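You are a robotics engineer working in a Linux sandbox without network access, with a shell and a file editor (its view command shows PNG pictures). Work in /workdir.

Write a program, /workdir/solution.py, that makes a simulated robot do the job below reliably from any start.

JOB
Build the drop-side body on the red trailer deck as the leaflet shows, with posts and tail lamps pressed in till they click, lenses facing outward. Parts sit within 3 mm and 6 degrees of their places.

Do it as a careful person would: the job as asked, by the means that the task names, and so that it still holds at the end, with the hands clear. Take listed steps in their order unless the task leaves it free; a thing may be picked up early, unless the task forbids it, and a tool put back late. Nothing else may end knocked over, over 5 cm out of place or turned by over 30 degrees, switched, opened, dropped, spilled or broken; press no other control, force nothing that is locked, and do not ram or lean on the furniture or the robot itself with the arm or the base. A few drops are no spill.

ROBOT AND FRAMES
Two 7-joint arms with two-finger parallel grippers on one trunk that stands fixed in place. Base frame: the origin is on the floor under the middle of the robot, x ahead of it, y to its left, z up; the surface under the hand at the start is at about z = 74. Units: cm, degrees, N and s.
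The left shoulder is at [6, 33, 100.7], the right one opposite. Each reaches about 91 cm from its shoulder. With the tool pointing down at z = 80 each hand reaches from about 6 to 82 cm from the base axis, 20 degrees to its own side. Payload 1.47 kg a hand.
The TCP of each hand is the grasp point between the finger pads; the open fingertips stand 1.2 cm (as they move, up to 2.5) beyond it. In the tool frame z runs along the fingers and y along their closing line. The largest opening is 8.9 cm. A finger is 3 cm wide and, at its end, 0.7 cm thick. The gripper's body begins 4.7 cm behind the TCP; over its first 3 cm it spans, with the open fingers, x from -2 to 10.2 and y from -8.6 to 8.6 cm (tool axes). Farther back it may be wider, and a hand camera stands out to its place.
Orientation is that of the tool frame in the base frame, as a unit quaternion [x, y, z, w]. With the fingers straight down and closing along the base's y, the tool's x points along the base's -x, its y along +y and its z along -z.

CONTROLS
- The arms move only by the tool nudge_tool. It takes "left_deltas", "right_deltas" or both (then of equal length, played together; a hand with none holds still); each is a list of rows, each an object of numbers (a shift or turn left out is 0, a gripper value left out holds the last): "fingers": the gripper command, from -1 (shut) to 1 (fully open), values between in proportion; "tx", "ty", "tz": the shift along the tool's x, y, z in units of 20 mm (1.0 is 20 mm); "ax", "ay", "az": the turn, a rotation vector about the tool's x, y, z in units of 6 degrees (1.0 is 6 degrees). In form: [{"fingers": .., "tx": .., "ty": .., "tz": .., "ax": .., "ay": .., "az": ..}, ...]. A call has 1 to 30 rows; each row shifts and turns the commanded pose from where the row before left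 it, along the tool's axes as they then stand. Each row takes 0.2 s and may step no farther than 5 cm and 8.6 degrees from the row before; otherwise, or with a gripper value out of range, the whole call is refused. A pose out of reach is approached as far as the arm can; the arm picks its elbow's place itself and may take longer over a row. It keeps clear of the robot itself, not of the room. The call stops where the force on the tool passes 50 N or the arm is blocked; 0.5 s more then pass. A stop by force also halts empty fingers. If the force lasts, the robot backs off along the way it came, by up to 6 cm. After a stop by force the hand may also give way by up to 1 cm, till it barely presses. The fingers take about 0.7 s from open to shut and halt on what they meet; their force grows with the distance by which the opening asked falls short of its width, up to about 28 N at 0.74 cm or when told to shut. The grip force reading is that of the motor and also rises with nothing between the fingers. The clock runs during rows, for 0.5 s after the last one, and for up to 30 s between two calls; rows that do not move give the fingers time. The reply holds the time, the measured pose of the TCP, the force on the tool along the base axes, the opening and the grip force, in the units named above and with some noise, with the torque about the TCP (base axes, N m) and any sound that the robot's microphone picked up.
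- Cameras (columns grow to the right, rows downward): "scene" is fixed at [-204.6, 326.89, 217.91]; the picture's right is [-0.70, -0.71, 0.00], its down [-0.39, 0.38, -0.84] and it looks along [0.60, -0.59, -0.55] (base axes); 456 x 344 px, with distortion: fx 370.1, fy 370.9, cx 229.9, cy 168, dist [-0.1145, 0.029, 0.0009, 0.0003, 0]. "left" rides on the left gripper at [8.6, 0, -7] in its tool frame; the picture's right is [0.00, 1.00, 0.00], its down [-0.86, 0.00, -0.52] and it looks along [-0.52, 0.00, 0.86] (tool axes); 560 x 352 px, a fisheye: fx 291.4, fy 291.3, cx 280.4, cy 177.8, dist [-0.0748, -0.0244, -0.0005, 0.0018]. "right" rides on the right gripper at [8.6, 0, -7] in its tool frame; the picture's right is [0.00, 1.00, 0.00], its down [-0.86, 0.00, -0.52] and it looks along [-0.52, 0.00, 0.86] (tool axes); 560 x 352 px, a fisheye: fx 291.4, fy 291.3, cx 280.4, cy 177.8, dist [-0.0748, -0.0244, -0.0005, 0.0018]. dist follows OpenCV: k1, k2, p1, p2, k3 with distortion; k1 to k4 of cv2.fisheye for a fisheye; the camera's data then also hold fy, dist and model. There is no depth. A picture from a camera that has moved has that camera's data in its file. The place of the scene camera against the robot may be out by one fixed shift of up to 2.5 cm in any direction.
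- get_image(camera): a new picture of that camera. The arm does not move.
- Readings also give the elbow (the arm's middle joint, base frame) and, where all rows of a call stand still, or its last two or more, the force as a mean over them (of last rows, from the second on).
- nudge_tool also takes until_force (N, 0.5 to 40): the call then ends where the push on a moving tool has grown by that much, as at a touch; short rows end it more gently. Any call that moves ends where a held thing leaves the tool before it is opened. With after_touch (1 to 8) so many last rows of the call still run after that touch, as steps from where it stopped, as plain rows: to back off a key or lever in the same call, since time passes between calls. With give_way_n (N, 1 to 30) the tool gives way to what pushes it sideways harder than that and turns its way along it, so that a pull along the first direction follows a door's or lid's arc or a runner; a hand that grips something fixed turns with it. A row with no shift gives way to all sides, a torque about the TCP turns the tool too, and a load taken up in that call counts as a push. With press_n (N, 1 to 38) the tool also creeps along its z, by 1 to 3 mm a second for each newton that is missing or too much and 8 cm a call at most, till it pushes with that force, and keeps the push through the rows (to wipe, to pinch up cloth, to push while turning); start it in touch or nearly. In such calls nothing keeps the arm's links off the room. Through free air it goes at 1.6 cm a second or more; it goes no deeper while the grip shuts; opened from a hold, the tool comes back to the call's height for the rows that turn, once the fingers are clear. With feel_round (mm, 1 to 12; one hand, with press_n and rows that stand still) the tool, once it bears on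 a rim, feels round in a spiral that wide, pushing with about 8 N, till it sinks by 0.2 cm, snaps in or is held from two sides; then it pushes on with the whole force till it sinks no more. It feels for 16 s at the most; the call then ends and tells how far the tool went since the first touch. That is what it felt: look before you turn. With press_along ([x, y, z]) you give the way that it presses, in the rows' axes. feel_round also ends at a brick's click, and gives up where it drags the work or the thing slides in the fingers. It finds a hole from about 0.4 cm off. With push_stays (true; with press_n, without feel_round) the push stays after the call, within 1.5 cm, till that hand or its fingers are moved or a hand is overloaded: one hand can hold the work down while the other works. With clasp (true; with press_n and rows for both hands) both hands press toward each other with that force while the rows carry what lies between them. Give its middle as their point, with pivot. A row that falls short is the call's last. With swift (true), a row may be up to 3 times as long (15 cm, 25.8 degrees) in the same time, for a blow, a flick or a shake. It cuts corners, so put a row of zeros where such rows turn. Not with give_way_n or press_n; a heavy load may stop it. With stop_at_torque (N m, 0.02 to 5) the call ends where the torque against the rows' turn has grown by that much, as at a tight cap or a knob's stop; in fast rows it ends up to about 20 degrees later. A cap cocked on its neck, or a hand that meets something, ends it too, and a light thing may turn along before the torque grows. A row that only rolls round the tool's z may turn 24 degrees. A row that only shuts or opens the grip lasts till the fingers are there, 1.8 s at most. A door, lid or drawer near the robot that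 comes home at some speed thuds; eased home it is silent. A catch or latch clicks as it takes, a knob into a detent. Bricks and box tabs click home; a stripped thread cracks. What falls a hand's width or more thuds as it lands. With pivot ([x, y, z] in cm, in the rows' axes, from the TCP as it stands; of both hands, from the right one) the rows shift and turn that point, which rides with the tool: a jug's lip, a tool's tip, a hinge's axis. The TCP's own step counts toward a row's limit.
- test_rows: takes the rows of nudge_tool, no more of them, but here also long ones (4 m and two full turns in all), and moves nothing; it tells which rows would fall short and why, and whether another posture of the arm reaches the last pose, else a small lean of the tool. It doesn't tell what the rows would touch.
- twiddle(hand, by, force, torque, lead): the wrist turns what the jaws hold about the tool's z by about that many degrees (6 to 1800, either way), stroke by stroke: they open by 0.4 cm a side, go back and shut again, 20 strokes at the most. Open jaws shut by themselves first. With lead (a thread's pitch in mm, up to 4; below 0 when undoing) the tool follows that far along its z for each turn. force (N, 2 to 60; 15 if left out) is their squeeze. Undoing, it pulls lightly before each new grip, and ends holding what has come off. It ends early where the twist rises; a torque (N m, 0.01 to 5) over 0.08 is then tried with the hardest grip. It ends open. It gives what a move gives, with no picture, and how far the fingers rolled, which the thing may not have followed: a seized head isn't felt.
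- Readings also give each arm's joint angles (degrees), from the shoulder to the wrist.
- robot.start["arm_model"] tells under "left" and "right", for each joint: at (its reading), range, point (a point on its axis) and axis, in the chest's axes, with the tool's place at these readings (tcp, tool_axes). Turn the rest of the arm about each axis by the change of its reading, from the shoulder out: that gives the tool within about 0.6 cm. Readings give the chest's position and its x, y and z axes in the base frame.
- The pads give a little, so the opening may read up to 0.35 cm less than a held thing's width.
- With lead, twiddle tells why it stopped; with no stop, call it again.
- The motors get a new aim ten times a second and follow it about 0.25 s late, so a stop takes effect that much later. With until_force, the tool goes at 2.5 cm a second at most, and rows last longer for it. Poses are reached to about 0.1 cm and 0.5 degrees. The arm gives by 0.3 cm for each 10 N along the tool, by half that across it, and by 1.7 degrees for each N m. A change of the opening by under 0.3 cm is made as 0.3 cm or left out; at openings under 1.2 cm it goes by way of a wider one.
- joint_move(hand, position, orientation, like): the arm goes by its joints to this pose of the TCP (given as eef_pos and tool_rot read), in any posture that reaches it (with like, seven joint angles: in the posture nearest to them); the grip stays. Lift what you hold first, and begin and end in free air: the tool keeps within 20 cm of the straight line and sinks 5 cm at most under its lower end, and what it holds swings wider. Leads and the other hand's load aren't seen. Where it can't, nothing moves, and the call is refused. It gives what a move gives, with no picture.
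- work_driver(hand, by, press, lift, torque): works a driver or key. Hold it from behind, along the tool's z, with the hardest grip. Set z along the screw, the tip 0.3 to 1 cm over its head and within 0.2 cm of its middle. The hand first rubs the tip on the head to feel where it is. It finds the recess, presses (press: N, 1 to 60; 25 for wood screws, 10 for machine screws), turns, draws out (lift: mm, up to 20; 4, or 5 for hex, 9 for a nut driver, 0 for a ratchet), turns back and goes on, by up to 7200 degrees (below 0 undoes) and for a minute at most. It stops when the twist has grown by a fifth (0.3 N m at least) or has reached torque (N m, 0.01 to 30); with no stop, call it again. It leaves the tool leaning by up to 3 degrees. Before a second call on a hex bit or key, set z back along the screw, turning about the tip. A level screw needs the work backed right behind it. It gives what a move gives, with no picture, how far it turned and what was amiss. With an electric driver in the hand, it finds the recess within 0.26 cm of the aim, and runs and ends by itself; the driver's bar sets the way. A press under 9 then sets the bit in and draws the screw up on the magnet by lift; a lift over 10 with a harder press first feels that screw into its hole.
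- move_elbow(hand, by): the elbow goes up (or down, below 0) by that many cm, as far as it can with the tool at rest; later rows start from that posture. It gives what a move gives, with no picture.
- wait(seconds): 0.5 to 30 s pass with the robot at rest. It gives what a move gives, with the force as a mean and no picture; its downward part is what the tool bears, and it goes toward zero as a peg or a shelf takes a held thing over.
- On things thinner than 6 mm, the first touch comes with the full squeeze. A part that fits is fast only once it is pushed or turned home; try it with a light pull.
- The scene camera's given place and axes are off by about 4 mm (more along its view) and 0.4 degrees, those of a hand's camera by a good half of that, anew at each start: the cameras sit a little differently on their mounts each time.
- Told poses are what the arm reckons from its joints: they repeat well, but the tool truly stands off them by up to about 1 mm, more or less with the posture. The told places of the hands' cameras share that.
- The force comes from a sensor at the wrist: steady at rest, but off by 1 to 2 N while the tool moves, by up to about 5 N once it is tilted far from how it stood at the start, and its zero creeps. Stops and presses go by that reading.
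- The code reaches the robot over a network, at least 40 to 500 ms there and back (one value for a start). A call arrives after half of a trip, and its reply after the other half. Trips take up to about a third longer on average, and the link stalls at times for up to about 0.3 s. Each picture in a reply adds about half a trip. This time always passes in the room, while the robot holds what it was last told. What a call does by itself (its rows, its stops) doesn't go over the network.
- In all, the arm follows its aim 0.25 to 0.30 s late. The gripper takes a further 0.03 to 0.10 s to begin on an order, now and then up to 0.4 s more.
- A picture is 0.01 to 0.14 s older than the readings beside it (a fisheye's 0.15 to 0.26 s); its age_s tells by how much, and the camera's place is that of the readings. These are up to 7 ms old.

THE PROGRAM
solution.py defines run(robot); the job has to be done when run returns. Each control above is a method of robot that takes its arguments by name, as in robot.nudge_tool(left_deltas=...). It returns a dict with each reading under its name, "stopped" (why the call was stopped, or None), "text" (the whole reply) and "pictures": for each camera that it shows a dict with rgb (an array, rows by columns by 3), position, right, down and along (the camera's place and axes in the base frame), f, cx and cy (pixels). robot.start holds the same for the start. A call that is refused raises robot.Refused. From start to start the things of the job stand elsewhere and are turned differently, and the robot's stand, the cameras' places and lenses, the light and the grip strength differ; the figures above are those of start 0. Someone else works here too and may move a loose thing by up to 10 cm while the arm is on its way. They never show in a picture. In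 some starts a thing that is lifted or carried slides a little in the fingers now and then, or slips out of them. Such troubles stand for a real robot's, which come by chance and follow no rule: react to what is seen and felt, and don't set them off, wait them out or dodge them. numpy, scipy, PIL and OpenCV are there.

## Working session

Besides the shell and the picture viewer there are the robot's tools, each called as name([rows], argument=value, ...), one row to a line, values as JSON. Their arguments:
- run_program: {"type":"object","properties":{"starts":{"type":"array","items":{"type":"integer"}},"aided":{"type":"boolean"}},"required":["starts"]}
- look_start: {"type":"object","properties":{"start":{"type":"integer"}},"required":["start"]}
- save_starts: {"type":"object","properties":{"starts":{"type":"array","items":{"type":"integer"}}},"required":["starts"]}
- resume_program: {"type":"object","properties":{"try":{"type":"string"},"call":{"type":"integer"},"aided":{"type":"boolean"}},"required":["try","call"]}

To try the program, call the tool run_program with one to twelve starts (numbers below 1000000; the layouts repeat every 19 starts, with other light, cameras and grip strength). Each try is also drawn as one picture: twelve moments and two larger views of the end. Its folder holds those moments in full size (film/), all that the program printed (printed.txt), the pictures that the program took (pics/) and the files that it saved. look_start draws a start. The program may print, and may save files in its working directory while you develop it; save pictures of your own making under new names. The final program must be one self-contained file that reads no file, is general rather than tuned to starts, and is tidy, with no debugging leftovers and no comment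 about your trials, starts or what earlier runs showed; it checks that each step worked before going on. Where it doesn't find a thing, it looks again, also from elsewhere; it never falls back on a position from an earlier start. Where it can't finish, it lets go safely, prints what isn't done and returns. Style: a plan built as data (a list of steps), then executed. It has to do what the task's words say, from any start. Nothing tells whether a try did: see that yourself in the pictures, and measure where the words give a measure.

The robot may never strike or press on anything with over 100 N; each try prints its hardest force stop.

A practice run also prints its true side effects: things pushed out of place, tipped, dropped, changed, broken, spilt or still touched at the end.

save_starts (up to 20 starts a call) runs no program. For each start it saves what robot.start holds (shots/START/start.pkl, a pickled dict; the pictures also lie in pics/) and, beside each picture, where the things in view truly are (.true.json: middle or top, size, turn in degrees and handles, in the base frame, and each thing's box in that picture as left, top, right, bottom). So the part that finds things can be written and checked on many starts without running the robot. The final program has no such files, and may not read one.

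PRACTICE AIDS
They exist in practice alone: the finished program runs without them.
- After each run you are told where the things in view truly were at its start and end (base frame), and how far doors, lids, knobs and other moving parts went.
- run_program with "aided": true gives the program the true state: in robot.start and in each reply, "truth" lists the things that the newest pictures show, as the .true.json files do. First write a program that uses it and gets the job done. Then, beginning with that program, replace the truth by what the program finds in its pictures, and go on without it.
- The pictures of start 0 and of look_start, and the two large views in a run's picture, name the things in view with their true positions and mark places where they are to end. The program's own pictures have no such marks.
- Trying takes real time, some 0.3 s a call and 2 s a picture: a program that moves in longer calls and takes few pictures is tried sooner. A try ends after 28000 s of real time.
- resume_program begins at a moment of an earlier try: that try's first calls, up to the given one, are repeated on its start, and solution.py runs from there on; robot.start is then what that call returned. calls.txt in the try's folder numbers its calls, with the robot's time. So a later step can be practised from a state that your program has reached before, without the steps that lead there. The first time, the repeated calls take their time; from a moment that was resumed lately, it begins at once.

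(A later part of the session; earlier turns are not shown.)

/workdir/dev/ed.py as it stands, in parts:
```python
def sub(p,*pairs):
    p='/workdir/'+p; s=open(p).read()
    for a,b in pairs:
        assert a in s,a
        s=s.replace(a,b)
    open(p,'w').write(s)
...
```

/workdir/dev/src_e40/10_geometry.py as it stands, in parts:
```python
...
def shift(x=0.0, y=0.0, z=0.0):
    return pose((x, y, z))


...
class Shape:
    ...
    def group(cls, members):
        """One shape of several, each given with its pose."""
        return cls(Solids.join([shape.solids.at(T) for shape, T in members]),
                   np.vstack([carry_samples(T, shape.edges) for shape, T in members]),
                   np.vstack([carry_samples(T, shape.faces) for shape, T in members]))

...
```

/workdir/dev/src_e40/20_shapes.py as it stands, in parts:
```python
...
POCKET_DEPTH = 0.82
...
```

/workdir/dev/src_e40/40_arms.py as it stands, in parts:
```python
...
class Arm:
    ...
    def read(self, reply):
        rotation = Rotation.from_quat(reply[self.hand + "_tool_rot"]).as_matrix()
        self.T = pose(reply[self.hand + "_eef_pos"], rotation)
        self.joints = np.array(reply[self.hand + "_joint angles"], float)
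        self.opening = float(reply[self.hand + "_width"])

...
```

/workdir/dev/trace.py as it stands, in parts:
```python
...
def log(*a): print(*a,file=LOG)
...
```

View /workdir/runs/049_start135/film.png

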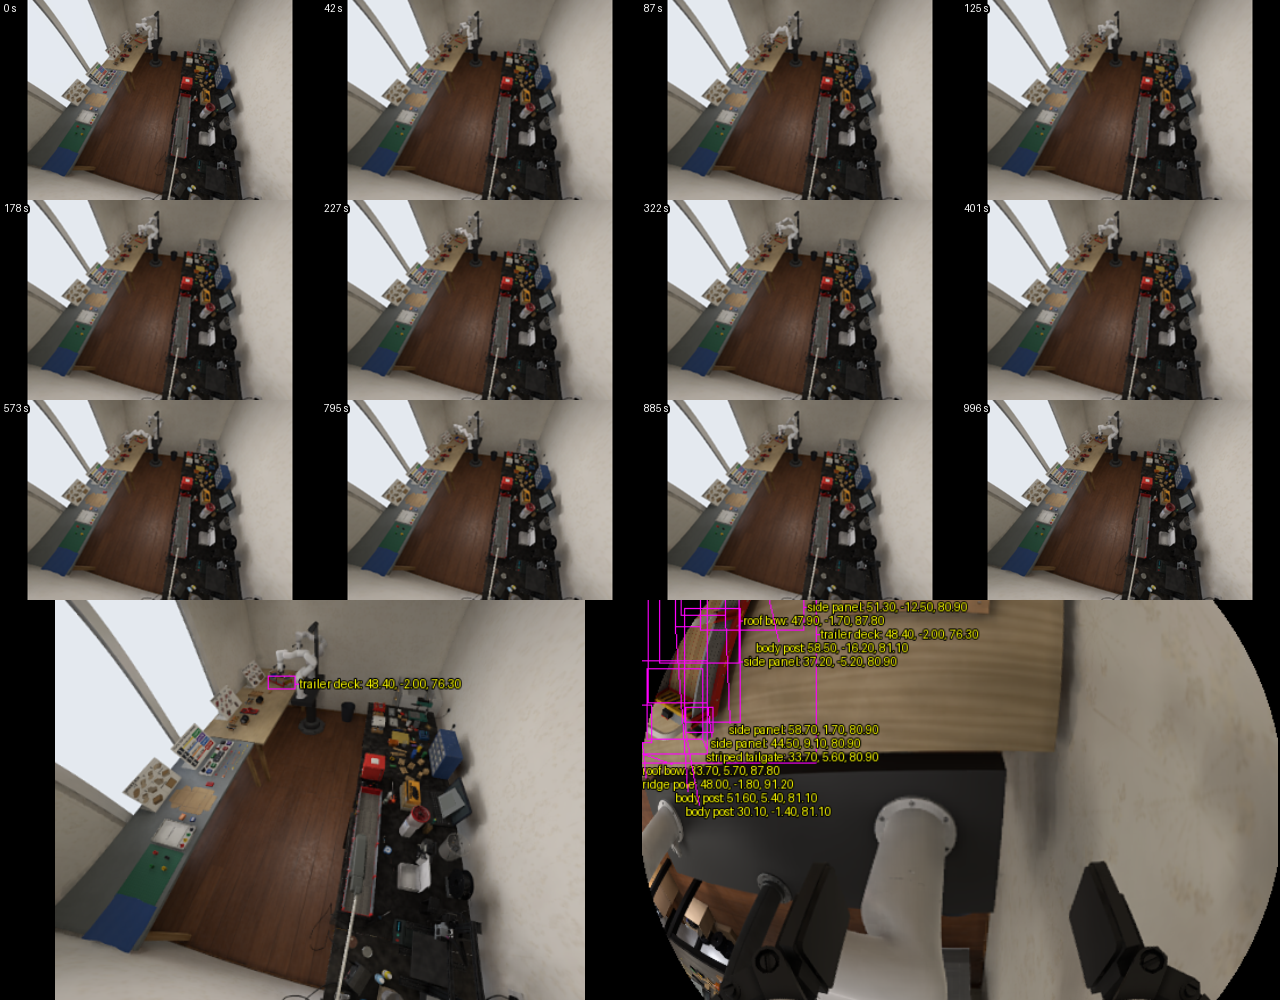

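```bash
cd /workdir; cat src/25_kinds.py; grep -n -A28 "def misfit" src/65_scout.py
```

```text
# ---------------------------------------------------------------- the kinds of things, and how to hold them

FEW_LEANS = (0, -20, 20)
LEANS = (0, -15, 15, -30, 30, -45, 45)
STEEP_LEANS = LEANS + (-60, 60)


@dataclass(eq=False)
class Grip:
    """One way to hold a part."""
    tool: np.ndarray   # the pose of the TCP in the part's frame
    width: float
    cost: float = 0.0
    play: float = 1.6  # how much wider the fingers stand as they come and go
    hold: int = -1     # grips that differ only by a symmetry of the part share this number

    @property
    def opening(self):
        return min(WIDE_OPEN, self.width + self.play)

    def closes_at(self, opening):
        """Whether shut fingers with this reading can have the part between them."""
        return max(self.width - 0.38, 0.2) < opening < self.width + 0.4

    @cached_property
    def body(self):
        return hand_body(self.opening, self.width).at(self.tool)


def pinches(frame, width, depth, leans=LEANS, cost=0.0, play=Grip.play):
    """Grips that close along the y axis of a frame and reach down its z axis, so far past its origin."""
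    grips = []
    for lean in leans:
        tip = turn(y=lean) @ shift(-HALF_FINGER * np.clip(lean / 30, -1, 1))
        lowest = tip[2, 3] - HALF_FINGER * abs(tip[2, 0])
        tool = frame @ shift(z=-depth - lowest) @ tip @ DOWN @ shift(z=-fingertip(width))
        grips += [Grip(tool @ side, width, cost + (lean / 18) ** 2, play) for side in BOTH_SIDES]
    return grips


def even_turns(count):
    return [turn(z=360 * i / count) for i in range(count)]


@dataclass(eq=False)
class Kind:
    """What things of one kind look like and how they are handled."""
    name: str
    shape: Shape
    colours: tuple      # the colours that give it away
    rests: tuple = ()   # how it can lie on a flat top: its turn, and the yaw after which that looks the same
    twins: tuple = (np.eye(4),)  # the turns that leave it as it is
    holds: tuple = ()   # its grips, apart from those that its twins add
    entry: float = 0.0  # how far it sinks from the first touch of its socket to its seat
    clicks: bool = False
    load: tuple = ()    # the parts that it holds at first, with their poses
    slack: tuple = (0.45, 5.0)  # how far it may seem to be off its seat, in cm and degrees
    is_panel: bool = False
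    marks: tuple = ()   # the heights of dark lines on its faces that tell its top from its foot

    @property
    def is_long(self):
        """Whether the hand that holds it sees it only edge on."""
        return self.shape.radius > 5

    @cached_property
    def grips(self):
        """All its holds and their twins, apart from those in which the palm would meet it."""
        grips = {}
        for number, hold in enumerate(self.holds):
            behind_fingers = hold.body.solids.subset(slice(6, None))
            if not behind_fingers.meet(self.shape.body.points, 0.0):
                for tool in (twin @ hold.tool for twin in self.twins):
                    grips.setdefault(tuple(np.round(tool, 2).ravel() + 0.0), replace(hold, tool=tool, hold=number))
        return list(grips.values())

    def pinch(self, grip):
        """The frame in the middle of what the pads touch, about which the part can swing."""
        points = carry(inverse(grip.tool), self.shape.face_points)
        beyond = np.maximum(np.abs(points[:, 0]) - HALF_FINGER, points[:, 2] - fingertip(grip.width))
        gaps = np.maximum(beyond, 0) + np.abs(np.abs(points[:, 1]) - grip.width / 2)
        return grip.tool @ pose(points[gaps < gaps.min() + 0.2].mean(axis=0) * (1, 0, 1))

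    def twin_near(self, T, other):
        """Of the poses in which the thing looks as it does at T, the one that is turned least from another."""
        return min((T @ twin for twin in self.twins), key=lambda T: angle_between(T, other))

    def lying(self, height):
        """Its poses at rest on a top of this height, over the origin, each with its period of yaw."""
        return [(shift(z=height - carry(T, self.shape.face_points)[:, 2].min())
                 @ pose(-carry(T, self.shape.centre) * (1, 1, 0)) @ T, period) for T, period in self.rests]


def level(T, rests):
    """The pose nearest to T in which the thing lies exactly as in one of these rests."""
    rest = min((rest for rest, _ in rests), key=lambda rest: np.linalg.norm(rest[2] - T[2]))
    return pose((T[0, 3], T[1, 3], rest[2, 3]), (turn(z=heading(T @ inverse(rest))) @ rest)[:3, :3])


def lamp_kind():
    """A lying lamp is taken low by its ends, which leaves their upper half to the other hand."""
    front, back = shift(0.5) @ turn(y=90), shift(-0.5) @ turn(y=-90)
    holds = (pinches(shift(z=1.6), 3.4, 0.7, (0, -15, 15, -30, 30))
             + pinches(shift(z=-0.87) @ front, 3.4, 0.83, (0,), cost=1)
             + pinches(shift(z=-0.87) @ back, 3.4, 1.03, (0,), cost=1)
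             + pinches(shift(z=0.8) @ front, 3.4, 0.83, STEEP_LEANS, play=1.2)
             + pinches(shift(z=0.2) @ front, 3.4, 0.83, (45, 52), cost=4)
             + pinches(shift(z=1.4) @ front, 3.4, 0.83, (-45, -52), cost=4)
             + pinches(shift(z=0.3) @ front @ turn(z=90), 2.64, 0.83, STEEP_LEANS, cost=3, play=1.2)
             + pinches(shift(z=0.8) @ back, 3.4, 1.03)
             + pinches(turn(x=180), 3.4, 0.62, (0, -30, 30), cost=2))
    rests = ((turn(y=-90), 360), (turn(y=90), 360), (turn(x=180), 360))
    return Kind("tail lamp", lamp_shape(), (RED, AMBER, BLACK), rests, holds=holds, entry=1.02, clicks=True)


def toolbox_kind():
    lid, end = shift(z=3.05), shift(0, 2.75, 1.5) @ turn(x=-90)
    holds = (pinches(lid @ turn(z=90), 2.8, 1.7) + pinches(lid, 5.6, 1.7, cost=1)
             + pinches(shift(1.39, 0, -0.45) @ turn(y=90), 5.5, 2.0, (0,), cost=2)
             + pinches(shift(1.39, 0, 1.5) @ turn(y=90), 5.5, 2.0, FEW_LEANS, cost=3)
             + pinches(turn(x=180), 5.5, 1.2, cost=3) + pinches(turn(x=180) @ turn(z=90), 2.7, 1.2, cost=3)
             + pinches(end @ turn(z=90), 2.8, 1.5, cost=3))
    rests = ((np.eye(4), 180), (turn(y=90), 360), (turn(x=180), 180), (turn(x=90), 360))
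    return Kind("toolbox", toolbox_shape(), (GREEN,), rests, BOTH_SIDES, holds, POCKET_DEPTH)


def extinguisher_kind():
    holds = (pinches(shift(z=3.4), 1.35, 1.9, STEEP_LEANS)
             + pinches(shift(0.65, 0, -0.3) @ turn(y=90), 1.35, 1.12, (0, 20), cost=2)
             + pinches(shift(0.65, 0, 1.7) @ turn(y=90), 1.35, 1.12, cost=2))
    rests = ((np.eye(4), 1), (turn(y=90), 360))
    return Kind("fire extinguisher", extinguisher_shape(), (RED,), rests, even_turns(12), holds, POCKET_DEPTH)


def post_kind():
    holds = pinches(shift(z=POST_HEIGHT), 1.6, 2.45) + pinches(turn(x=180), 1.6, 1.5, FEW_LEANS, cost=3)
    for z, leans in ((0.9, (0, 20)), (2.6, LEANS), (4.4, (0, -20))):
        holds += pinches(shift(0.8, 0, z) @ turn(y=90), 1.6, 1.35, leans, cost=2)
    return Kind("post", post_shape(), (RED,), ((turn(y=90), 360),), even_turns(4), holds, 1.3, clicks=True)


def panel_kind(name, colour, marks, height=4.6, thickness=0.6, **looks):
    holds = pinches(shift(7.55, 0, 2.3) @ turn(y=90), thickness, 2.6, cost=4)
    for x, cost in ((0, 0), (2.5, 1), (4.5, 2.5)):
        holds += pinches(shift(x, 0, height), thickness, 1.9, STEEP_LEANS, cost)
    for x in (0, 4.5):
        holds += pinches(shift(x) @ turn(y=180), thickness, 1.9, cost=4)
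    for x in (0, -3.8, 3.8) + ((-2.0, 2.0) if "crest" in looks else (-6.0, 6.0)):
        holds += pinches(shift(x, 0.3, height / 2) @ turn(x=-90), height, 0.47, FEW_LEANS, 3 + abs(x) / 2, play=1.2)
    rests = ((turn(x=90), 360),)
    return Kind(name, panel_shape(colour, **looks), (colour,), rests, BOTH_SIDES, holds, POST_HEIGHT,
                slack=(0.25, 3.0), is_panel=True, marks=marks)


def bow_kind():
    holds = pinches(shift(z=CRADLE_HEIGHT), 1.0, 1.1) + pinches(shift(4.0, 0, 6.63), 1.0, 1.1, cost=2)
    for x, z, slope in ((2.6, 6.52, 3), (4.4, 6.3, 8), (6.4, 5.85, 23), (8.0, 3.0, 90)):
        for side in (1, -1):
            station = shift(side * x, 0, z) @ turn(y=side * slope)
            holds += pinches(station @ shift(y=0.5) @ turn(x=-90), 0.55, 0.85, FEW_LEANS, cost=2 + x / 3)
        if slope > 10:
            holds += pinches(station @ shift(z=0.27), 1.0, 1.1, (0, -30, 30), cost=30)
    holds += pinches(shift(3.0, 0, 6.25) @ turn(y=180), 1.0, 1.1, (0, -30, 30), cost=5)
    return Kind("roof bow", bow_shape(), (STEEL,), ((turn(x=90), 360),), BOTH_SIDES, holds, 1.1, slack=(0.3, 2.5))


def pole_kind():
    holds = []
    for x, cost in ((3.2, 0), (6.0, 1), (12.8, 6), (15.2, 9)):
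        holds += pinches(shift(x), 0.8, 0.9, (0, -20, 20, -40, 40, 60), cost)
        holds += pinches(shift(x), 0.8, 0.35, (0,), cost + 4)
    twins = [side @ turn(x=roll) for side in BOTH_SIDES for roll in range(0, 360, 20)]
    return Kind("ridge pole", pole_shape(), (STEEL,), ((np.eye(4), 180),), twins, holds, 1.1, slack=(0.16, 3.0))


def holder_kind(name, shape, colours, period, load=(), holds=()):
    return Kind(name, shape, colours, ((np.eye(4), period),), holds=holds, load=load)


LAMP, TOOLBOX, EXTINGUISHER = lamp_kind(), toolbox_kind(), extinguisher_kind()
POST, BOW, POLE = post_kind(), bow_kind(), pole_kind()
SIDE_PANEL = panel_kind("side panel", GREY, (1.02, 2.04, 3.06))
TAILGATE = panel_kind("tailgate", YELLOW, (0.75,), stripes=True)
HEADBOARD = panel_kind("headboard", BLUE, (), 6.8, 0.46, crest=True)

DECK = holder_kind("deck", deck_shape(), (RED, GREY), 360)
LEDGES = Shape.of(ledge_pieces(), 0.2)
POST_BLOCK = holder_kind("post block", board_shape(7.05, 4.4, 2.0), (RED,), 180,
                         [(POST, shift(x, y, 2.0)) for x in (-4.7, 0, 4.7) for y in (-2.35, 2.35)])
COMB = holder_kind("panel comb", comb_shape(), (GREY, YELLOW, BLUE), 360,
                   [(kind, shift(0, 3.3 * (slot - 2.5), 0.8))
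                    for slot, kind in enumerate([SIDE_PANEL] * 4 + [TAILGATE, HEADBOARD])],
                   [grip for x in (-5.8, 5.8) for y in (-8.25, -4.95, 8.25)
                    for grip in pinches(shift(x, y, 2.2), 1.5, 0.8, (0, -15, 15), play=0.9)])
BOW_RACK = holder_kind("bow rack", board_shape(9.15, 5.4, 1.0), (STEEL,), 180,
                       [(BOW, shift(0, y, 1.0)) for y in (-4, 0, 4)])
POLE_REST = holder_kind("pole rest", pole_rest_shape(), (STEEL, BROWN), 180, [(POLE, shift(z=3.4))])
LAMP_BLOCK = holder_kind("lamp block", lamp_block_shape(), (BROWN,), 180)
LEAFLET = holder_kind("leaflet", Shape.of(leaflet_pieces(), 0.6), (WHITE,), 360)


# ---------------------------------------------------------------- the plan, in the leaflet's order

@dataclass(eq=False)
class Step:
    """Parts of one kind that go to these seats on the deck, in any order."""
    kind: Kind
    seats: list
    looked_over: bool = False  # whether the whole trailer is inspected after it


PLAN = [
    Step(LAMP, [shift(x, y) for x, y in LAMP_SLOTS]),
    Step(EXTINGUISHER, [shift(-19.97, 4.53, -POCKET_DEPTH)]),
    Step(TOOLBOX, [shift(-19.95, -2.4, -POCKET_DEPTH)]),
    Step(POST, [shift(x, y) for x, y in POST_HOLES]),
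    Step(SIDE_PANEL, [shift(x, y) for x in (-8, 8) for y in (-8, 8)]),
    Step(TAILGATE, [shift(16) @ turn(z=90)]),
    Step(HEADBOARD, [shift(-16) @ turn(z=90)]),
    Step(BOW, [shift(x, 0, POST_HEIGHT) @ turn(z=90) for x in (-16, 0, 16)], looked_over=True),
    Step(POLE, [shift(z=POST_HEIGHT + CRADLE_HEIGHT + 0.45)], looked_over=True),
]
320:    def misfit(self, view, part):
321-        """How far a part is off the pose that it should have, in cm and degrees.  Corrects that pose."""
322-        self.confirm(view, part.parent or part, part.centre)
323-        should, pivot = part.T, pose(part.kind.shape.centre)
324-        if part.kind is POLE:
325-            fit = self.refit(view, part, (0.8, 0.3, 0.1, 1.5, 1.5, 2), pivot, (10, 6, 3, 2))
326-        else:
327-            fit = self.refit(view, part, (0.1, 0.25, 0.2, 1.5, 1.5, 2), pivot)
328-        if not self.is_there(view, part, fit, 0.45):
329-            part.lose()
330-            raise Trouble("the %s is not in its place" % part.kind.name)
331-        part.put(fit.T, part.parent)
332-        off = (inverse(should @ pivot) @ fit.T @ pivot)[:3, 3]
333-        return np.linalg.norm(off * (1, 0.3, 0.3) if part.kind is POLE else off), angle_between(fit.T, should)
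334-
335-    def sightings_on_seat(self, part, views):
336-        """Fits of a part on its seat, view by view: first in the given views, then in new ones, which join them."""
337-        def closer_views():
338-            for angles in FROM_ABOVE:
339-                for view in self.look_around(self.scout_for(part.centre), part.centre, 27, [angles]):
340-                    self.confirm(view, self.bench.deck, part.centre)
341-                    views.append(view)
342-                    yield view
343-
344-        for view in itertools.chain(best_views(views, part.centre, 3), closer_views()):
345-            yield view, self.refit(view, part, SEATED, pose(part.kind.shape.centre), (4, 3, 2))
346-
347-    def inspect(self):
348-        """Looks the trailer over.  A part that is not clicked in counts as lost if no view shows it on its seat."""
```

```bash
cd /workdir; cat > dev/y90.py <<'E'
import glob,re,sys,collections
rows=collections.defaultdict(list)
for f in sorted(glob.glob('/workdir/runs/0[34]*_start*/log.txt')):
    L=open(f).read().split('\n'); kind=None; ins=[]; 
    for i,l in enumerate(L):
        m=re.match(r'SEAT (.*) (left|right) lean (\d+)',l)
        if m: kind=m.group(1); lean=m.group(3); ins=[]; fit=None; feel=0
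        elif re.match(r'(TAKE|REST|OFFER|DRAG|SWEEP)',l): kind=None
        elif kind:
            if ' p8 ' in l: feel+=1
            if 'inserted' in l: ins.append(l.split('inserted')[1].strip())
            if l.startswith('  fit '+kind): fit=l[6+len(kind):]
            if l.startswith('  misfit'):
                a,b=map(float,l.split()[1:3]); rows[kind].append((a,b,f.split('/')[3],lean,feel,ins[-1:] ,fit))
for k,v in rows.items():
    v.sort(reverse=True); import numpy as np
    print(k,len(v),np.percentile([x[0] for x in v],[50,90,97]).round(2))
    for x in v[:9]: print('   ',*x)
E
python dev/y90.py
```

```text
fire extinguisher 93 [0.06 0.1  0.12]
    0.12 0.4 040_start97 15 0 ['True [0.08 -0.04 0.09]']  [0.06 -0.09 0.05 0.10 0.36 -0.00] 0.76 13
    0.12 0.3 043_start110 0 0 ['True [-0.05 -0.06 0.14]']  [0.04 -0.09 0.07 -0.03 0.34 0.00] 0.82 26
    0.12 0.3 033_start64 15 0 ['True [0.03 -0.07 0.02]']  [-0.04 -0.11 0.02 0.22 -0.25 -0.00] 0.86 16
    0.12 0.2 042_start106 15 0 ['True [0.07 0.03 0.08]']  [-0.01 -0.12 0.01 0.20 0.07 0.00] 0.92 13
    0.12 0.1 036_start12 0 0 ['True [0.01 -0.03 0.01]']  [0.04 -0.06 0.10 -0.02 -0.06 0.00] 0.66 23
    0.11 0.2 044_start117 0 0 ['True [0.03 -0.03 0.07]']  [-0.00 -0.10 -0.01 -0.07 -0.21 -0.00] 0.86 26
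    0.11 0.2 040_start95 15 0 ['True [0.08 0.05 0.14]']  [0.04 -0.09 0.04 0.09 0.21 0.00] 0.83 12
    0.1 0.4 043_start112 0 0 ['True [0.07 -0.01 0.08]']  [0.03 -0.04 0.09 -0.21 0.36 0.00] 0.80 26
    0.1 0.4 040_start87 15 0 ['True [0.04 0.03 0.09]']  [0.03 -0.09 0.03 0.06 0.39 -0.00] 0.93 13
toolbox 94 [0.14 0.22 0.25]
    0.38 0.5 049_start135 30 1 ['True [0.22 0.29 0.29]']  [0.01 -0.13 0.35 0.44 0.12 0.26] 0.92 60
    0.29 1.0 042_start105 0 1 ['True [-0.14 0.11 0.05]']  [-0.07 -0.01 0.28 0.64 -0.55 0.52] 0.83 62
    0.25 0.4 042_start104 30 0 ['True [0.08 -0.03 0.27]']  [-0.01 -0.15 0.20 0.17 0.05 -0.37] 1.00 54
    0.25 0.2 037_start78 30 1 ['True [0.24 0.08 0.15]']  [-0.05 -0.15 0.19 0.13 -0.19 0.04] 0.87 61
    0.24 0.5 046_start123 30 1 ['True [-0.10 0.02 0.06]']  [0.05 -0.09 0.21 0.20 0.34 0.25] 0.96 54
    0.24 0.2 032_start59 30 1 ['True [0.25 0.17 0.24]']  [-0.07 -0.17 0.16 0.17 -0.17 -0.08] 0.92 61
    0.23 0.6 040_start96 0 0 ['True [0.03 0.09 0.09]']  [0.03 -0.03 0.23 0.58 0.14 0.00] 0.87 72
    0.23 0.4 038_start85 30 0 ['True [0.10 -0.02 0.01]']  [-0.03 -0.08 0.22 0.21 -0.11 -0.36] 0.99 52
    0.22 1.5 033_start70 0 1 ['True [-0.40 -0.10 0.01]']  [-0.06 -0.05 0.21 1.29 -0.16 0.81] 0.93 68
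side panel 363 [0.06 0.11 0.14]
    0.33 1.3 043_start112 0 3 ['True [0.06 -0.26 0.02]']  [-0.01 0.33 -0.01 0.56 0.07 1.17] 0.71 64
    0.23 0.1 048_start124 45 0 ['True [0.00 -0.06 -0.06]']  [-0.00 -0.11 -0.21 0.06 0.11 -0.06] 0.98 66
    0.18 4.3 043_start109 30 0 ['True [0.05 0.10 0.01]']  [0.00 0.18 -0.01 4.28 -0.02 -0.28] 0.82 70
    0.18 2.0 049_start139 0 0 ['True [0.01 0.08 -0.04]']  [-0.00 0.17 -0.07 2.00 -0.21 -0.14] 0.92 77
    0.18 1.1 042_start106 30 4 ['True [-0.09 0.25 0.67]']  [0.00 0.18 0.01 1.13 -0.02 0.12] 0.50 53
    0.17 1.8 049_start133 0 0 ['True [0.01 0.06 -0.03]']  [0.00 0.16 -0.04 1.78 -0.23 -0.20] 0.93 79
    0.17 1.8 048_start124 15 0 ['True [-0.07 0.00 -0.07]']  [-0.00 0.17 -0.04 1.77 -0.22 0.02] 0.89 79
    0.16 1.9 049_start137 0 0 ['True [0.00 -0.03 -0.02]']  [0.00 0.16 -0.05 1.94 -0.12 0.06] 0.86 80
    0.15 1.3 048_start131 0 0 ['True [0.08 -0.04 0.06]']  [-0.00 0.15 -0.02 1.31 0.03 -0.23] 0.92 78
tailgate 87 [0.07 0.11 0.13]
    0.16 1.3 048_start124 15 0 ['True [-0.01 0.03 0.02]']  [0.00 0.16 -0.00 1.26 -0.18 -0.26] 0.87 79
    0.13 1.9 049_start138 45 0 ['True [-0.00 -0.01 -0.04]']  [-0.00 -0.13 -0.02 -1.87 0.10 -0.32] 0.91 80
    0.13 1.5 048_start127 15 0 ['True [0.00 -0.04 -0.08]']  [-0.00 -0.12 -0.05 -1.41 -0.26 0.23] 0.88 77
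    0.13 0.2 043_start108 15 0 ['True [-0.06 -0.07 -0.06]']  [-0.01 0.05 0.12 -0.08 0.12 0.09] 0.91 81
    0.12 1.6 049_start132 15 0 ['True [0.04 0.08 0.08]']  [-0.00 -0.12 -0.02 -1.61 0.07 -0.10] 0.94 73
    0.12 1.2 047_start123 15 0 ['True [0.04 0.01 0.07]']  [0.00 0.12 -0.00 1.11 -0.02 -0.44] 0.89 79
    0.12 1.1 034_start66 15 0 ['True [-0.01 -0.02 0.03]']  [0.01 0.11 -0.05 1.14 -0.09 -0.11] 0.88 50
    0.12 0.8 048_start130 15 0 ['True [0.07 -0.01 0.05]']  [0.00 0.11 0.01 0.75 0.04 0.11] 0.90 79
    0.12 0.1 043_start109 15 0 ['True [-0.08 0.02 -0.09]']  [-0.02 -0.01 0.12 0.01 0.11 -0.04] 0.90 80
headboard 85 [0.06 0.11 0.13]
    0.14 1.4 038_start81 15 0 ['True [-0.01 0.08 0.01]']  [0.02 -0.13 -0.02 -1.33 -0.24 -0.08] 0.87 84
    0.13 1.2 042_start100 0 0 ['True [0.03 -0.01 -0.02]']  [0.01 -0.13 0.01 -1.14 -0.00 -0.20] 0.74 80
    0.13 1.1 039_start93 45 0 ['True [-0.00 -0.01 -0.20]']  [-0.00 0.13 -0.01 0.90 0.08 -0.58] 0.76 31
    0.13 0.3 049_start139 15 1 ['True [-0.11 0.06 -0.13]']  [-0.08 0.05 -0.10 -0.18 0.11 0.19] 0.56 31
    0.12 0.4 049_start135 15 2 ['True [-0.04 -0.04 0.04]']  [-0.07 0.02 -0.09 -0.20 0.35 -0.20] 0.65 50
    0.12 0.3 048_start130 0 0 ['True [0.06 -0.05 -0.08]']  [0.07 0.06 -0.08 -0.15 -0.31 0.06] 0.71 55
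    0.12 0.3 048_start129 0 1 ['True [0.08 0.08 -0.13]']  [0.07 0.06 -0.08 -0.03 -0.30 0.08] 0.64 52
    0.12 0.2 049_start137 0 0 ['True [0.01 -0.10 0.11]']  [-0.05 -0.01 -0.11 -0.17 0.15 -0.00] 0.75 50
    0.11 1.3 049_start138 0 1 ['True [-0.09 0.25 -0.12]']  [0.02 0.11 -0.00 1.27 -0.22 -0.01] 0.77 77
roof bow 255 [0.1  0.16 0.2 ]
    0.23 0.6 042_start103 0 0 ['True [-0.03 0.02 0.17]']  [0.01 0.03 0.23 0.01 -0.62 0.14] 0.90 97
    0.23 0.5 039_start93 15 0 ['True [0.02 0.05 0.15]']  [-0.05 -0.01 0.23 0.38 -0.25 -0.06] 0.93 103
    0.23 0.4 032_start60 0 0 ['True [0.03 -0.04 0.13]']  [0.01 -0.02 0.23 -0.16 0.32 -0.18] 0.99 97
    0.22 0.8 036_start12 0 0 ['True [0.05 0.00 0.00]']  [0.04 0.02 0.21 0.03 -0.79 0.14] 0.90 104
    0.22 0.5 043_start115 0 0 ['True [0.09 0.07 0.38]']  [-0.02 0.03 0.21 0.29 0.44 -0.07] 0.98 91
    0.21 0.5 041_start87 30 0 ['True [-0.07 0.02 -0.07]']  [0.02 0.01 0.21 0.40 -0.21 -0.11] 0.99 153
    0.21 0.2 043_start114 15 0 ['True [0.01 0.05 0.03]']  [0.08 -0.00 0.19 -0.02 -0.09 -0.12] 0.98 47
    0.2 0.6 037_start74 0 1 ['True [0.23 -0.41 0.03]']  [0.04 -0.02 0.19 -0.05 -0.59 -0.10] 0.85 106
    0.2 0.2 037_start74 15 0 ['True [0.02 -0.01 0.19]']  [0.02 -0.01 0.20 0.20 0.04 -0.14] 0.93 100
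ridge pole 90 [0.07 0.17 0.21]
    4.79 0.3 041_start87 0 0 ['True [0.06 -0.09 -0.15]']  [4.79 0.14 0.00 0.00 -0.22 -0.18] 0.63 135
    0.28 0.1 048_start131 0 0 ['True [0.08 0.01 0.05]']  [-0.28 0.03 -0.02 -0.00 0.04 0.13] 0.98 131
    0.21 0.5 033_start65 0 0 ['True [0.11 0.01 0.00]']  [0.21 -0.14 -0.01 0.00 -0.03 0.45] 0.88 131
    0.21 0.2 045_start116 0 0 ['True [0.07 -0.04 0.08]']  [-0.21 0.01 -0.02 -0.00 -0.07 0.18] 0.85 132
    0.21 0.1 046_start122 0 0 ['True [0.13 -0.03 -0.00]']  [0.21 -0.17 -0.02 0.00 -0.10 0.11] 0.82 128
    0.2 0.3 048_start131 0 0 ['True [0.05 0.00 0.16]']  [-0.20 -0.00 -0.02 -0.00 -0.01 0.32] 0.92 131
    0.2 0.1 048_start131 0 0 ['True [0.13 0.01 0.25]']  [-0.20 -0.02 -0.01 -0.00 0.07 0.01] 1.12 131
    0.19 0.3 043_start112 0 0 ['True [0.09 -0.04 0.03]']  [-0.19 0.04 -0.02 -0.00 -0.10 0.29] 0.83 132
    0.18 0.3 043_start112 0 0 ['True [0.12 -0.03 0.03]']  [-0.17 0.05 -0.04 -0.00 -0.21 0.27] 0.94 131
tail lamp 1 [0.12 0.12 0.12]
    0.12 1.8 037_start72 15 0 ['True [0.07 0.03 0.60]']  [-0.12 0.00 0.02 -0.01 -0.90 -1.50] 0.92 51
```

```bash
cd /workdir; cat >> dev/y90.py <<'E'
for k in ('toolbox','fire extinguisher','roof bow'):
    a=np.array([[float(x) for x in r[6].split('[')[1].split(']')[0].split()] for r in rows[k]])
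    h=np.array([[float(x) for x in r[5][0].split('[')[1].split(']')[0].split()] for r in rows[k]])
    print(k,'fit mean',a.mean(0).round(2),'sd',a.std(0).round(2),'feel',np.mean([r[4]>0 for r in rows[k]]).round(2),'height',np.percentile(h[:,2],[5,25,50,75,95,100]).round(2))
    print(np.sort(a[:,2])[-12:])
E
python dev/y90.py | tail -6; grep -n "POCKET" src/20_shapes.py; grep -n -A12 "def toolbox_shape" src/20_shapes.py; grep -n -A30 "def deck_shape" src/20_shapes.py; cd dev; python y18.py 049_start135 3 1 028:toolbox
```

```text
toolbox fit mean [-0.01 -0.07  0.09  0.2   0.01  0.06] sd [0.04 0.05 0.08 0.43 0.4  0.33] feel 0.39 height [0.01 0.06 0.09 0.14 0.24 0.34]
[0.19 0.19 0.19 0.19 0.2  0.2  0.21 0.21 0.22 0.23 0.28 0.35]
fire extinguisher fit mean [ 0.01 -0.01  0.02 -0.01  0.05  0.  ] sd [0.03 0.04 0.04 0.14 0.21 0.  ] feel 0.14 height [-0.14  0.06  0.09  0.12  0.18  0.28]
[0.08 0.08 0.08 0.08 0.08 0.08 0.08 0.08 0.08 0.09 0.09 0.1 ]
roof bow fit mean [-0.01  0.    0.09  0.02  0.02 -0.06] sd [0.03 0.02 0.05 0.29 0.44 0.14] feel 0.05 height [-0.04  0.03  0.06  0.09  0.17  0.38]
[0.19 0.19 0.19 0.19 0.19 0.2  0.21 0.21 0.21 0.23 0.23 0.23]
9:POCKET_DEPTH = 0.82
23:    return ([block(GREY, x, y, (-POCKET_DEPTH, 0)) for x, y in rims]
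24:            + [block(GREY, (-22.18, -17.05), 7.0, (-1.75, -POCKET_DEPTH)), block(GREY, (17.05, 21.18), 8.5, (-1.75, 0))]
73:def toolbox_shape():
74-    latches = [block(ANY, 1.44, 0.27, (1.55, 2.7), shift(0, y)) for y in (-1.6, 1.6)]
75-    return Shape.of([block(GREEN, 1.33, 2.75, (0, 2.5)), block(GREEN, 1.39, 2.8, (2.5, 3.05))] + latches, 0.15)
76-
77-
78-def extinguisher_shape():
79-    return Shape.of([rod(RED, 0.6, (0, 1.3)), rod(STEEL, 0.66, (1.3, 2.43)), rod(RED, 0.6, (2.43, 3.1)),
80-                     rod(RED, 0.53, (3.1, 3.3)), rod(RED, 0.37, (3.3, 3.8)), rod(BLACK, 0.27, (3.8, 4.24))], 0.1)
81-
82-
83-def comb_shape():
84-    teeth = [block(BROWN, 0.8, 0.2, (0.8, 2.2), shift(x, 3.3 * slot + y))
85-             for x in (-5.8, 5.8) for slot in np.arange(6) - 2.5 for y in (-0.54, 0.54)]
28:def deck_shape():
29-    return Shape.of([block(RED, 17.05, 9.08, (-1.75, 0)), block(WOOD, 15.2, 7.19, (0, 0.012)),
30-                     block(ANY, 13.0, 4.0, (-DECK_HEIGHT, -1.75))] + ledge_pieces()
31-                    + [block(HOLE, 0.49, 0.49, (0, 0.012), shift(x, y)) for x, y in POST_HOLES], 0.2)
32-
33-
34-def post_shape():
35-    ribs = [block(RED, 0.27, 0.27, (0, POST_HEIGHT), shift(x, y)) for x in (-0.53, 0.53) for y in (-0.53, 0.53)]
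36-    return Shape.of(ribs + [block(RED, 0.38, 0.38, (0, POST_HEIGHT)), block(RED, 0.42, 0.42, (-1.1, 0)),
37-                            block(RED, 0.33, 0.33, (-1.3, -1.1)), rod(STEEL, 0.25, (POST_HEIGHT, 6.2))], 0.12)
38-
39-
40-def panel_shape(colour, crest=False, stripes=False):
41-    pieces = [block(colour, 6.9, 0.3, (0, 4.6)), block(colour, 7.55, 0.2, (0, 4.6))]
42-    if crest:
43-        pieces.append(block(colour, 5.45, 0.23, (4.6, 6.8)))
44-        slope = shift(6.2, 0, 5.7) @ turn(y=-34.3)
45-        pieces += [block(colour, (-0.7, 0), 0.23, 1.3, side @ slope) for side in BOTH_SIDES]
46-    painted = Shape.of(pieces + stripes * [block(ANY, 6.4, 0.31, (0.5, 4.1))], 0.2)
47-    return Shape(painted.solids, Shape.of(pieces, 0.2).edges, painted.faces)
48-
49-
50-def bow_shape():
51-    outline = [(0, 6.65), (3.0, 6.5), (5.8, 6.1), (7.0, 5.6), (7.75, 4.7), (8.0, 3.6), (8.0, 1.3)]
52-    pieces = []
53-    for side in BOTH_SIDES:
54-        for (x0, z0), (x1, z1) in zip(outline, outline[1:]):
55-            slope = np.degrees(np.arctan2(z0 - z1, x1 - x0))
56-            pieces.append(block(STEEL, (-0.05, np.hypot(x1 - x0, z1 - z0) + 0.05), 0.5, 0.27,
57-                                side @ shift(x0, 0, z0) @ turn(y=slope)))
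58-        pieces += [rod(STEEL, 0.7, (0, 1.3), side @ shift(8.0)), block(STEEL, (0.5, 0.75), 0.5, (6.85, 8.0), side)]
```

```bash
cd /workdir; PYTHONPATH=dev python - <<'E'
from ed import sub
sub('src/25_kinds.py',("slack: tuple = (0.45, 5.0)","slack: tuple = (0.25, 5.0)"),("shift(-19.97, 4.53, -POCKET_DEPTH)","shift(-19.97, 4.52, -POCKET_DEPTH)"),("shift(-19.95, -2.4, -POCKET_DEPTH)","shift(-19.96, -2.48, -POCKET_DEPTH)"))
E
sed -n 1,27p src/20_shapes.py; for s in 132 137; do echo ==== $s; grep -n "TROUBLE\|FOUND" runs/049_start$s/log.txt; done
```

```text
# ---------------------------------------------------------------- the shapes of the kit

# The deck's frame lies in the middle of its top, with x toward the tail lamps.  Every part's frame
# lies where the part bears when it is fitted, with z up.  A holder's frame lies on the table.
DECK_HEIGHT = 4.6
POST_HEIGHT = 5.2
POCKET_DEPTH = 0.82
CRADLE_HEIGHT = 6.92
POST_HOLES = [(x, y) for x in (-16, 0, 16) for y in (-8, 8)]
LAMP_SLOTS = [(19.8, -5.5), (19.8, 5.5)]
ALONG_X = turn(y=90)
BOTH_SIDES = (np.eye(4), turn(z=180))
UPSIDE_DOWN = shift(z=4.6) @ turn(y=180)  # of a panel


def ledge_pieces():
    """The front ledge with its two pockets, and the rear one with its two slots."""
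    rims = [((-22.18, -21.45), 7.0), ((-18.45, -17.05), 7.0), ((-21.45, -18.45), (-7.0, -5.32)),
            ((-21.45, -18.45), (0.52, 3.75)), ((-21.45, -18.45), (5.3, 7.0)),
            ((-21.45, -20.75), (3.75, 5.3)), ((-19.2, -18.45), (3.75, 5.3))]
    return ([block(GREY, x, y, (-POCKET_DEPTH, 0)) for x, y in rims]
            + [block(GREY, (-22.18, -17.05), 7.0, (-1.75, -POCKET_DEPTH)), block(GREY, (17.05, 21.18), 8.5, (-1.75, 0))]
            + [block(HOLE, 0.24, 0.55, (0, 0.012), shift(x, y)) for x, y in LAMP_SLOTS])


==== 132
44:  TROUBLE there is no clear way for the left hand
46:  TROUBLE there is no clear way for the left hand
59:  TROUBLE the fingers missed the tail lamp
67:  TROUBLE the tail lamp was not where it had been
87:  FOUND [48.67 51.94 74.60] up [1.00 0.00 0.00] NoneType truth None
194:  TROUBLE the tail lamp is not in its place
210:  FOUND [74.85 -13.51 79.23] up [-1.00 0.00 0.00] NoneType truth None
385:  TROUBLE the post slipped out of the fingers
402:  FOUND [63.23 -13.57 82.15] up [-0.00 0.00 1.00] NoneType truth None
==== 137
509:  TROUBLE the headboard is not in its place
518:  FOUND [62.88 15.47 81.45] up [0.00 0.02 1.00] Thing truth None
759:  TROUBLE the pole rest was not where it had been
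771:  FOUND [77.80 -7.05 75.95] up [0.00 0.00 1.00] NoneType truth None
842:  TROUBLE the fingers missed the ridge pole
```

```bash
cd /workdir; n=$(grep -n "TROUBLE the fingers missed" runs/049_start132/log.txt | head -1 | cut -d: -f1); sed -n "$((n-14)),$((n+95))p" runs/049_start132/log.txt | cut -c1-170
```

```text
   #33 t91 l slide u7 [44.02 22.01 93.53] e [0.02 0.01 -0.03] 0.3 F [ 0.  0. -0.] w8.88  
  TROUBLE there is no clear way for the left hand
  search 0.26 0.09 0.08 [77.4 55.6 74.8]
== resume at 33
TAKE tail lamp left lean 0 at [48.18 43.49 74.50] real 148
   #34 t95 l fing5.0 [44.01 22.01 93.52] e [0.01 0.01 -0.04] 0.2 F [ 0.  0. -0.] w4.99  
   #35 t96 l swing [46.16 44.39 89.34] e [-0.03 0.03 0.01] 0.1 F [ 0. -0. -0.] w4.99  
   #36 t99 l slide u7 [46.12 44.37 84.61] e [-0.07 0.01 0.01] 0.1 F [ 0. -0.  0.] w4.99  
   #37 look l 015
  fit tail lamp [0.08 -0.13 0.00 0.00 -0.00 -1.20] 0.85 50
   #38 t103 l slide u7 [48.30 44.24 76.56] e [0.01 0.02 -0.04] 0.2 F [-0.  0. -0.] w4.99  
   #39 t104 l fing0.0 [48.31 44.25 76.57] e [0.02 0.03 -0.03] 0.2 F [ 0. -0. -0.] w0.00  
   #40 t105 l fing5.0 [48.31 44.25 76.57] e [0.02 0.03 -0.03] 0.2 F [ 0. -0.  0.] w5.04  
   #41 t107 l slide [46.24 44.22 84.63] e [-0.05 -0.00 0.03] 0.2 F [ 0. -0. -0.] w5.04  
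  TROUBLE the fingers missed the tail lamp
== resume at 41
TAKE tail lamp left lean 0 at [48.26 43.35 74.50] real 158
   #42 t109 l slide [46.25 44.20 89.37] e [-0.04 -0.02 0.04] 0.2 F [ 0. -0. -0.] w5.04  
   #43 t114 l swing [46.28 44.18 89.36] e [-0.01 -0.04 0.03] 0.0 F [ 0. -0. -0.] w5.04  
   #44 t116 l slide u7 [46.27 44.26 84.63] e [-0.02 0.04 0.03] 0.0 F [ 0. -0. -0.] w5.04  
   #45 look l 016
  fit tail lamp [-0.00 0.00 0.00 -0.00 -0.00 -0.00] 0.00 62
  TROUBLE the tail lamp was not where it had been
== resume at 45
  FIND AGAIN tail lamp
   #46 t118 l fing8.9 [46.26 44.26 84.64] e [-0.03 0.04 0.04] 0.0 F [ 0. -0.  0.] w8.88  
   #47 t118 l slide [46.24 44.20 88.32] e [-0.05 -0.02 0.02] 0.0 F [ 0. -0. -0.] w8.88  
   #48 t121 l swing [44.79 42.35 97.73] e [-0.02 0.01 -0.05] 0.2 F [ 0. -0. -0.] w8.88  
   #49 look l 017
   #50 t124 l swing [48.46 41.84 98.03] e [0.02 -0.00 -0.00] 0.2 F [ 0. -0.  0.] w8.88  
   #51 look l 018
   #52 t130 l swing [45.18 43.53 97.96] e [0.03 -0.04 -0.07] 0.2 F [ 0. -0. -0.] w8.88  
   #53 look l 019
  search 0.48 0.37 0.23 [48.7 52.  74.6]
   #54 t138 l swing [42.72 49.44 88.47] e [0.04 0.04 0.04] 0.2 F [-0.  0. -0.] w8.88  
   #55 t139 l slide u7 [42.64 49.39 87.60] e [-0.04 -0.01 -0.04] 0.2 F [ 0. -0.  0.] w8.88  
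   #56 look l 020
   #57 t140 l slide [42.69 49.47 88.50] e [0.01 0.07 0.07] 0.2 F [ 0. -0. -0.] w8.88  
   #58 t142 l swing [42.83 50.77 88.56] e [0.00 -0.01 0.00] 0.2 F [ 0. -0. -0.] w8.88  
   #59 t144 l slide u7 [42.80 50.84 87.80] e [-0.03 0.06 0.00] 0.2 F [ 0. -0. -0.] w8.88  
   #60 look l 021
  search 0.58 0.50 0.13 [48.7 51.9 74.6]
  FOUND [48.67 51.94 74.60] up [1.00 0.00 0.00] NoneType truth None
INSPECT
== resume at 60
TAKE tail lamp left lean 0 at [48.67 52.24 74.50] real 194
   #61 t153 l fing5.0 [42.80 50.83 87.82] e [-0.03 0.05 0.02] 0.2 F [ 0. -0. -0.] w4.99  
   #62 t156 l slide u7 [46.64 53.13 84.56] e [-0.05 0.02 -0.04] 0.3 F [ 0. -0. -0.] w4.99  
   #63 look l 022
  fit tail lamp [0.08 -0.05 -0.00 0.00 -0.00 -1.13] 0.85 50
   #64 t160 l slide u7 [48.76 53.07 76.56] e [-0.03 0.02 -0.04] 0.1 F [ 0. -0. -0.] w4.99  
   #65 t162 l fing0.0 [48.72 53.05 76.61] e [-0.07 -0.00 0.01] 0.2 F [ 0.  0. -0.] w3.39  
   #66 t163 l slide u9 [48.80 53.06 79.61] e [0.01 0.01 0.01] 0.2 F [ 0. -0. -1.] w3.39  
OFFER tail lamp left lean 43 at [42.00 0.19 84.39] real 203
   #67 t165 l slide [48.76 53.06 89.64] e [-0.03 0.01 0.02] 0.1 F [ 0. -0. -0.] w3.39  
   #68 t167 l swing [42.00 2.22 90.65] e [0.00 -0.04 0.01] 0.4 F [ 0.  0. -0.] w3.39  
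   #69 t170 l slide u7 [41.96 2.24 85.36] e [-0.04 -0.02 0.02] 0.2 F [-0. -0. -0.] w3.39  
   #70 look l 023
  fit load [0.00 0.00 0.05 -0.00 -0.06 0.00] 0.00 0
TAKE tail lamp right lean 47 at [42.00 0.19 84.39] real 210
   #71 t172 r fing5.0 [26.97 -40.00 108.04] e [-0.03 0.00 0.04] 0.2 F [0. 0. 0.] w4.99  
   #72 t175 r swing [39.96 -5.97 93.05] e [-0.03 -0.03 -0.01] 0.3 F [ 0. -0. -1.] w4.99  
   #73 look r 024
  fit tail lamp [0.19 0.08 -0.01 0.01 0.00 0.24] 0.66 41
  fit tail lamp [0.19 0.08 -0.01 0.01 0.00 0.24] 0.66 41
   #74 t179 r slide u7 [41.84 -2.09 86.82] e [-0.06 0.05 0.03] 0.2 F [ 0. -0. -1.] w4.99  
   #75 t180 r fing0.0 [41.93 -2.16 86.80] e [0.03 -0.02 0.01] 0.2 F [ 2. -0. -1.] w3.39  
   #76 t181 l fing5.0 [41.98 2.29 85.31] e [-0.02 0.03 -0.03] 0.1 F [-0. -0. -0.] w4.99  
   #77 t183 l slide [39.94 5.69 91.91] e [-0.06 0.03 -0.10] 0.2 F [ 0. -0. -1.] w4.99  
   #78 t186 l swing [26.98 40.02 108.03] e [-0.02 0.02 0.03] 0.4 F [ 0. -0. -0.] w4.99  
SEAT tail lamp right lean 0 at [72.15 -24.98 78.54] real 221
   #79 t187 r slide [41.86 -2.13 90.09] e [-0.04 0.01 -0.03] 0.3 F [ 0. -0. -1.] w3.39  
   #80 t190 r swing [72.19 -25.02 91.34] e [0.02 -0.04 -0.03] 0.1 F [-0.  0. -0.] w3.39  
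   #81 t194 r slide u7 [72.17 -25.03 84.64] e [0.00 -0.05 -0.06] 0.2 F [0. 0. 0.] w3.39  
   #82 look r 025
  fit deck [0.10 0.08 -0.05 -0.03 0.00 -0.05] 0.96 342
  fit load [-0.03 0.00 0.06 0.00 -0.04 -0.00] 0.00 0
   #83 t195 r slide [72.36 -24.89 84.34] e [0.06 0.02 0.12] 0.3 F [0. 0. 0.] w3.39  
   #84 t197 r slide u5 [72.33 -24.97 83.08] e [0.03 -0.06 1.78] 0.3 F [ 0. -0. -0.] w3.39 stopped in row 6 (right): UF 
   #85 t201 r slide p8 [72.23 -25.05 82.46] e [-0.07 -0.14 -0.62] 0.3 F [ 0. -0.  2.] w3.39 stopped in row 4 (right): it sank and bears again, or is held from two sides; 
  inserted True [-0.07 -0.14 0.56]
   #86 t207 r slide u26 [72.64 -25.15 81.12] e [0.41 -0.10 2.66] 0.8 F [ 0. -0.  3.] w3.39 stopped in row 25 (right): UF snap
   #87 t208 r fing5.0 [72.62 -25.14 80.99] e [0.39 -0.09 -0.13] 0.8 F [0. 0. 0.] w4.99  
   #88 t210 r slide [70.55 -25.11 89.04] e [0.34 -0.06 -0.08] 0.8 F [0. 0. 0.] w4.99  
INSPECT
== resume at 88
TAKE tail lamp left lean 15 at [53.35 45.48 74.50] real 243
   #89 t214 r swing [26.93 -39.99 108.00] e [-0.07 0.01 0.00] 0.3 F [ 1. -0.  0.] w4.99  
   #90 t215 l fing3.8 [27.02 39.99 108.00] e [0.02 -0.01 0.00] 0.4 F [ 0. -0. -0.] w3.81  
   #91 t218 l swing [51.87 44.34 89.83] e [-0.00 -0.01 0.00] 0.1 F [ 0. -1. -1.] w3.81  
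   #92 t221 l slide u7 [51.82 44.33 84.78] e [-0.05 -0.02 -0.02] 0.2 F [ 0. -0. -0.] w3.81  
   #93 look l 026
  fit tail lamp [0.06 -0.13 -0.00 -0.00 -0.00 1.26] 0.83 56
   #94 t225 l slide u7 [53.69 45.47 76.93] e [0.01 -0.01 -0.04] 0.3 F [ 0. -0. -0.] w3.81  
   #95 t226 l fing0.0 [53.70 45.47 76.96] e [0.02 -0.01 -0.01] 0.3 F [ 0. -0.  0.] w2.64  
   #96 t228 l slide u9 [53.65 45.49 79.99] e [-0.03 0.01 0.02] 0.2 F [ 0. -0. -1.] w2.64  
REST tail lamp left lean 15 at [45.70 5.00 74.54] real 255
   #97 t229 l slide [53.64 45.48 89.95] e [-0.04 -0.00 -0.01] 0.2 F [ 0. -0. -1.] w2.64  
   #98 t232 l swing [46.04 5.16 89.99] e [0.04 0.10 0.03] 0.3 F [ 0. -0. -0.] w2.64  
   #99 t237 l slide u7 [46.08 5.07 79.53] e [0.08 0.01 0.03] 0.3 F [ 0. -0. -0.] w2.64  
   #100 look l 027
  fit load [-0.01 0.00 0.06 0.00 -0.18 -0.00] 0.00 0
   #101 t240 l slide u2.5 [46.00 5.00 76.98] e [0.00 -0.05 0.42] 0.2 F [ 1. -1.  0.] w2.64 stopped in row 12 (left): UF 
   #102 t242 l fing3.8 [45.99 5.01 76.97] e [-0.01 -0.04 -0.01] 0.2 F [ 0. -0. -1.] w3.87  
   #103 t244 l slide [44.03 3.71 84.77] e [0.03 -0.04 -0.04] 0.2 F [ 0. -0. -1.] w3.87  
TAKE tail lamp left lean 0 at [45.70 5.00 74.54] real 268
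   #104 t244 l fing5.0 [44.02 3.72 84.76] e [0.02 -0.03 -0.05] 0.2 F [ 0. -0. -1.] w4.96  
   #105 t246 l slide [44.02 3.72 89.61] e [0.02 -0.03 -0.06] 0.1 F [ 1. -0. -1.] w4.96  
   #106 t248 l swing [42.83 4.97 89.35] e [-0.00 -0.03 0.02] 0.3 F [ 1. -0. -0.] w4.96  
   #107 t251 l slide u7 [42.87 4.96 84.60] e [0.04 -0.04 -0.00] 0.3 F [ 0. -0. -0.] w4.96  
```

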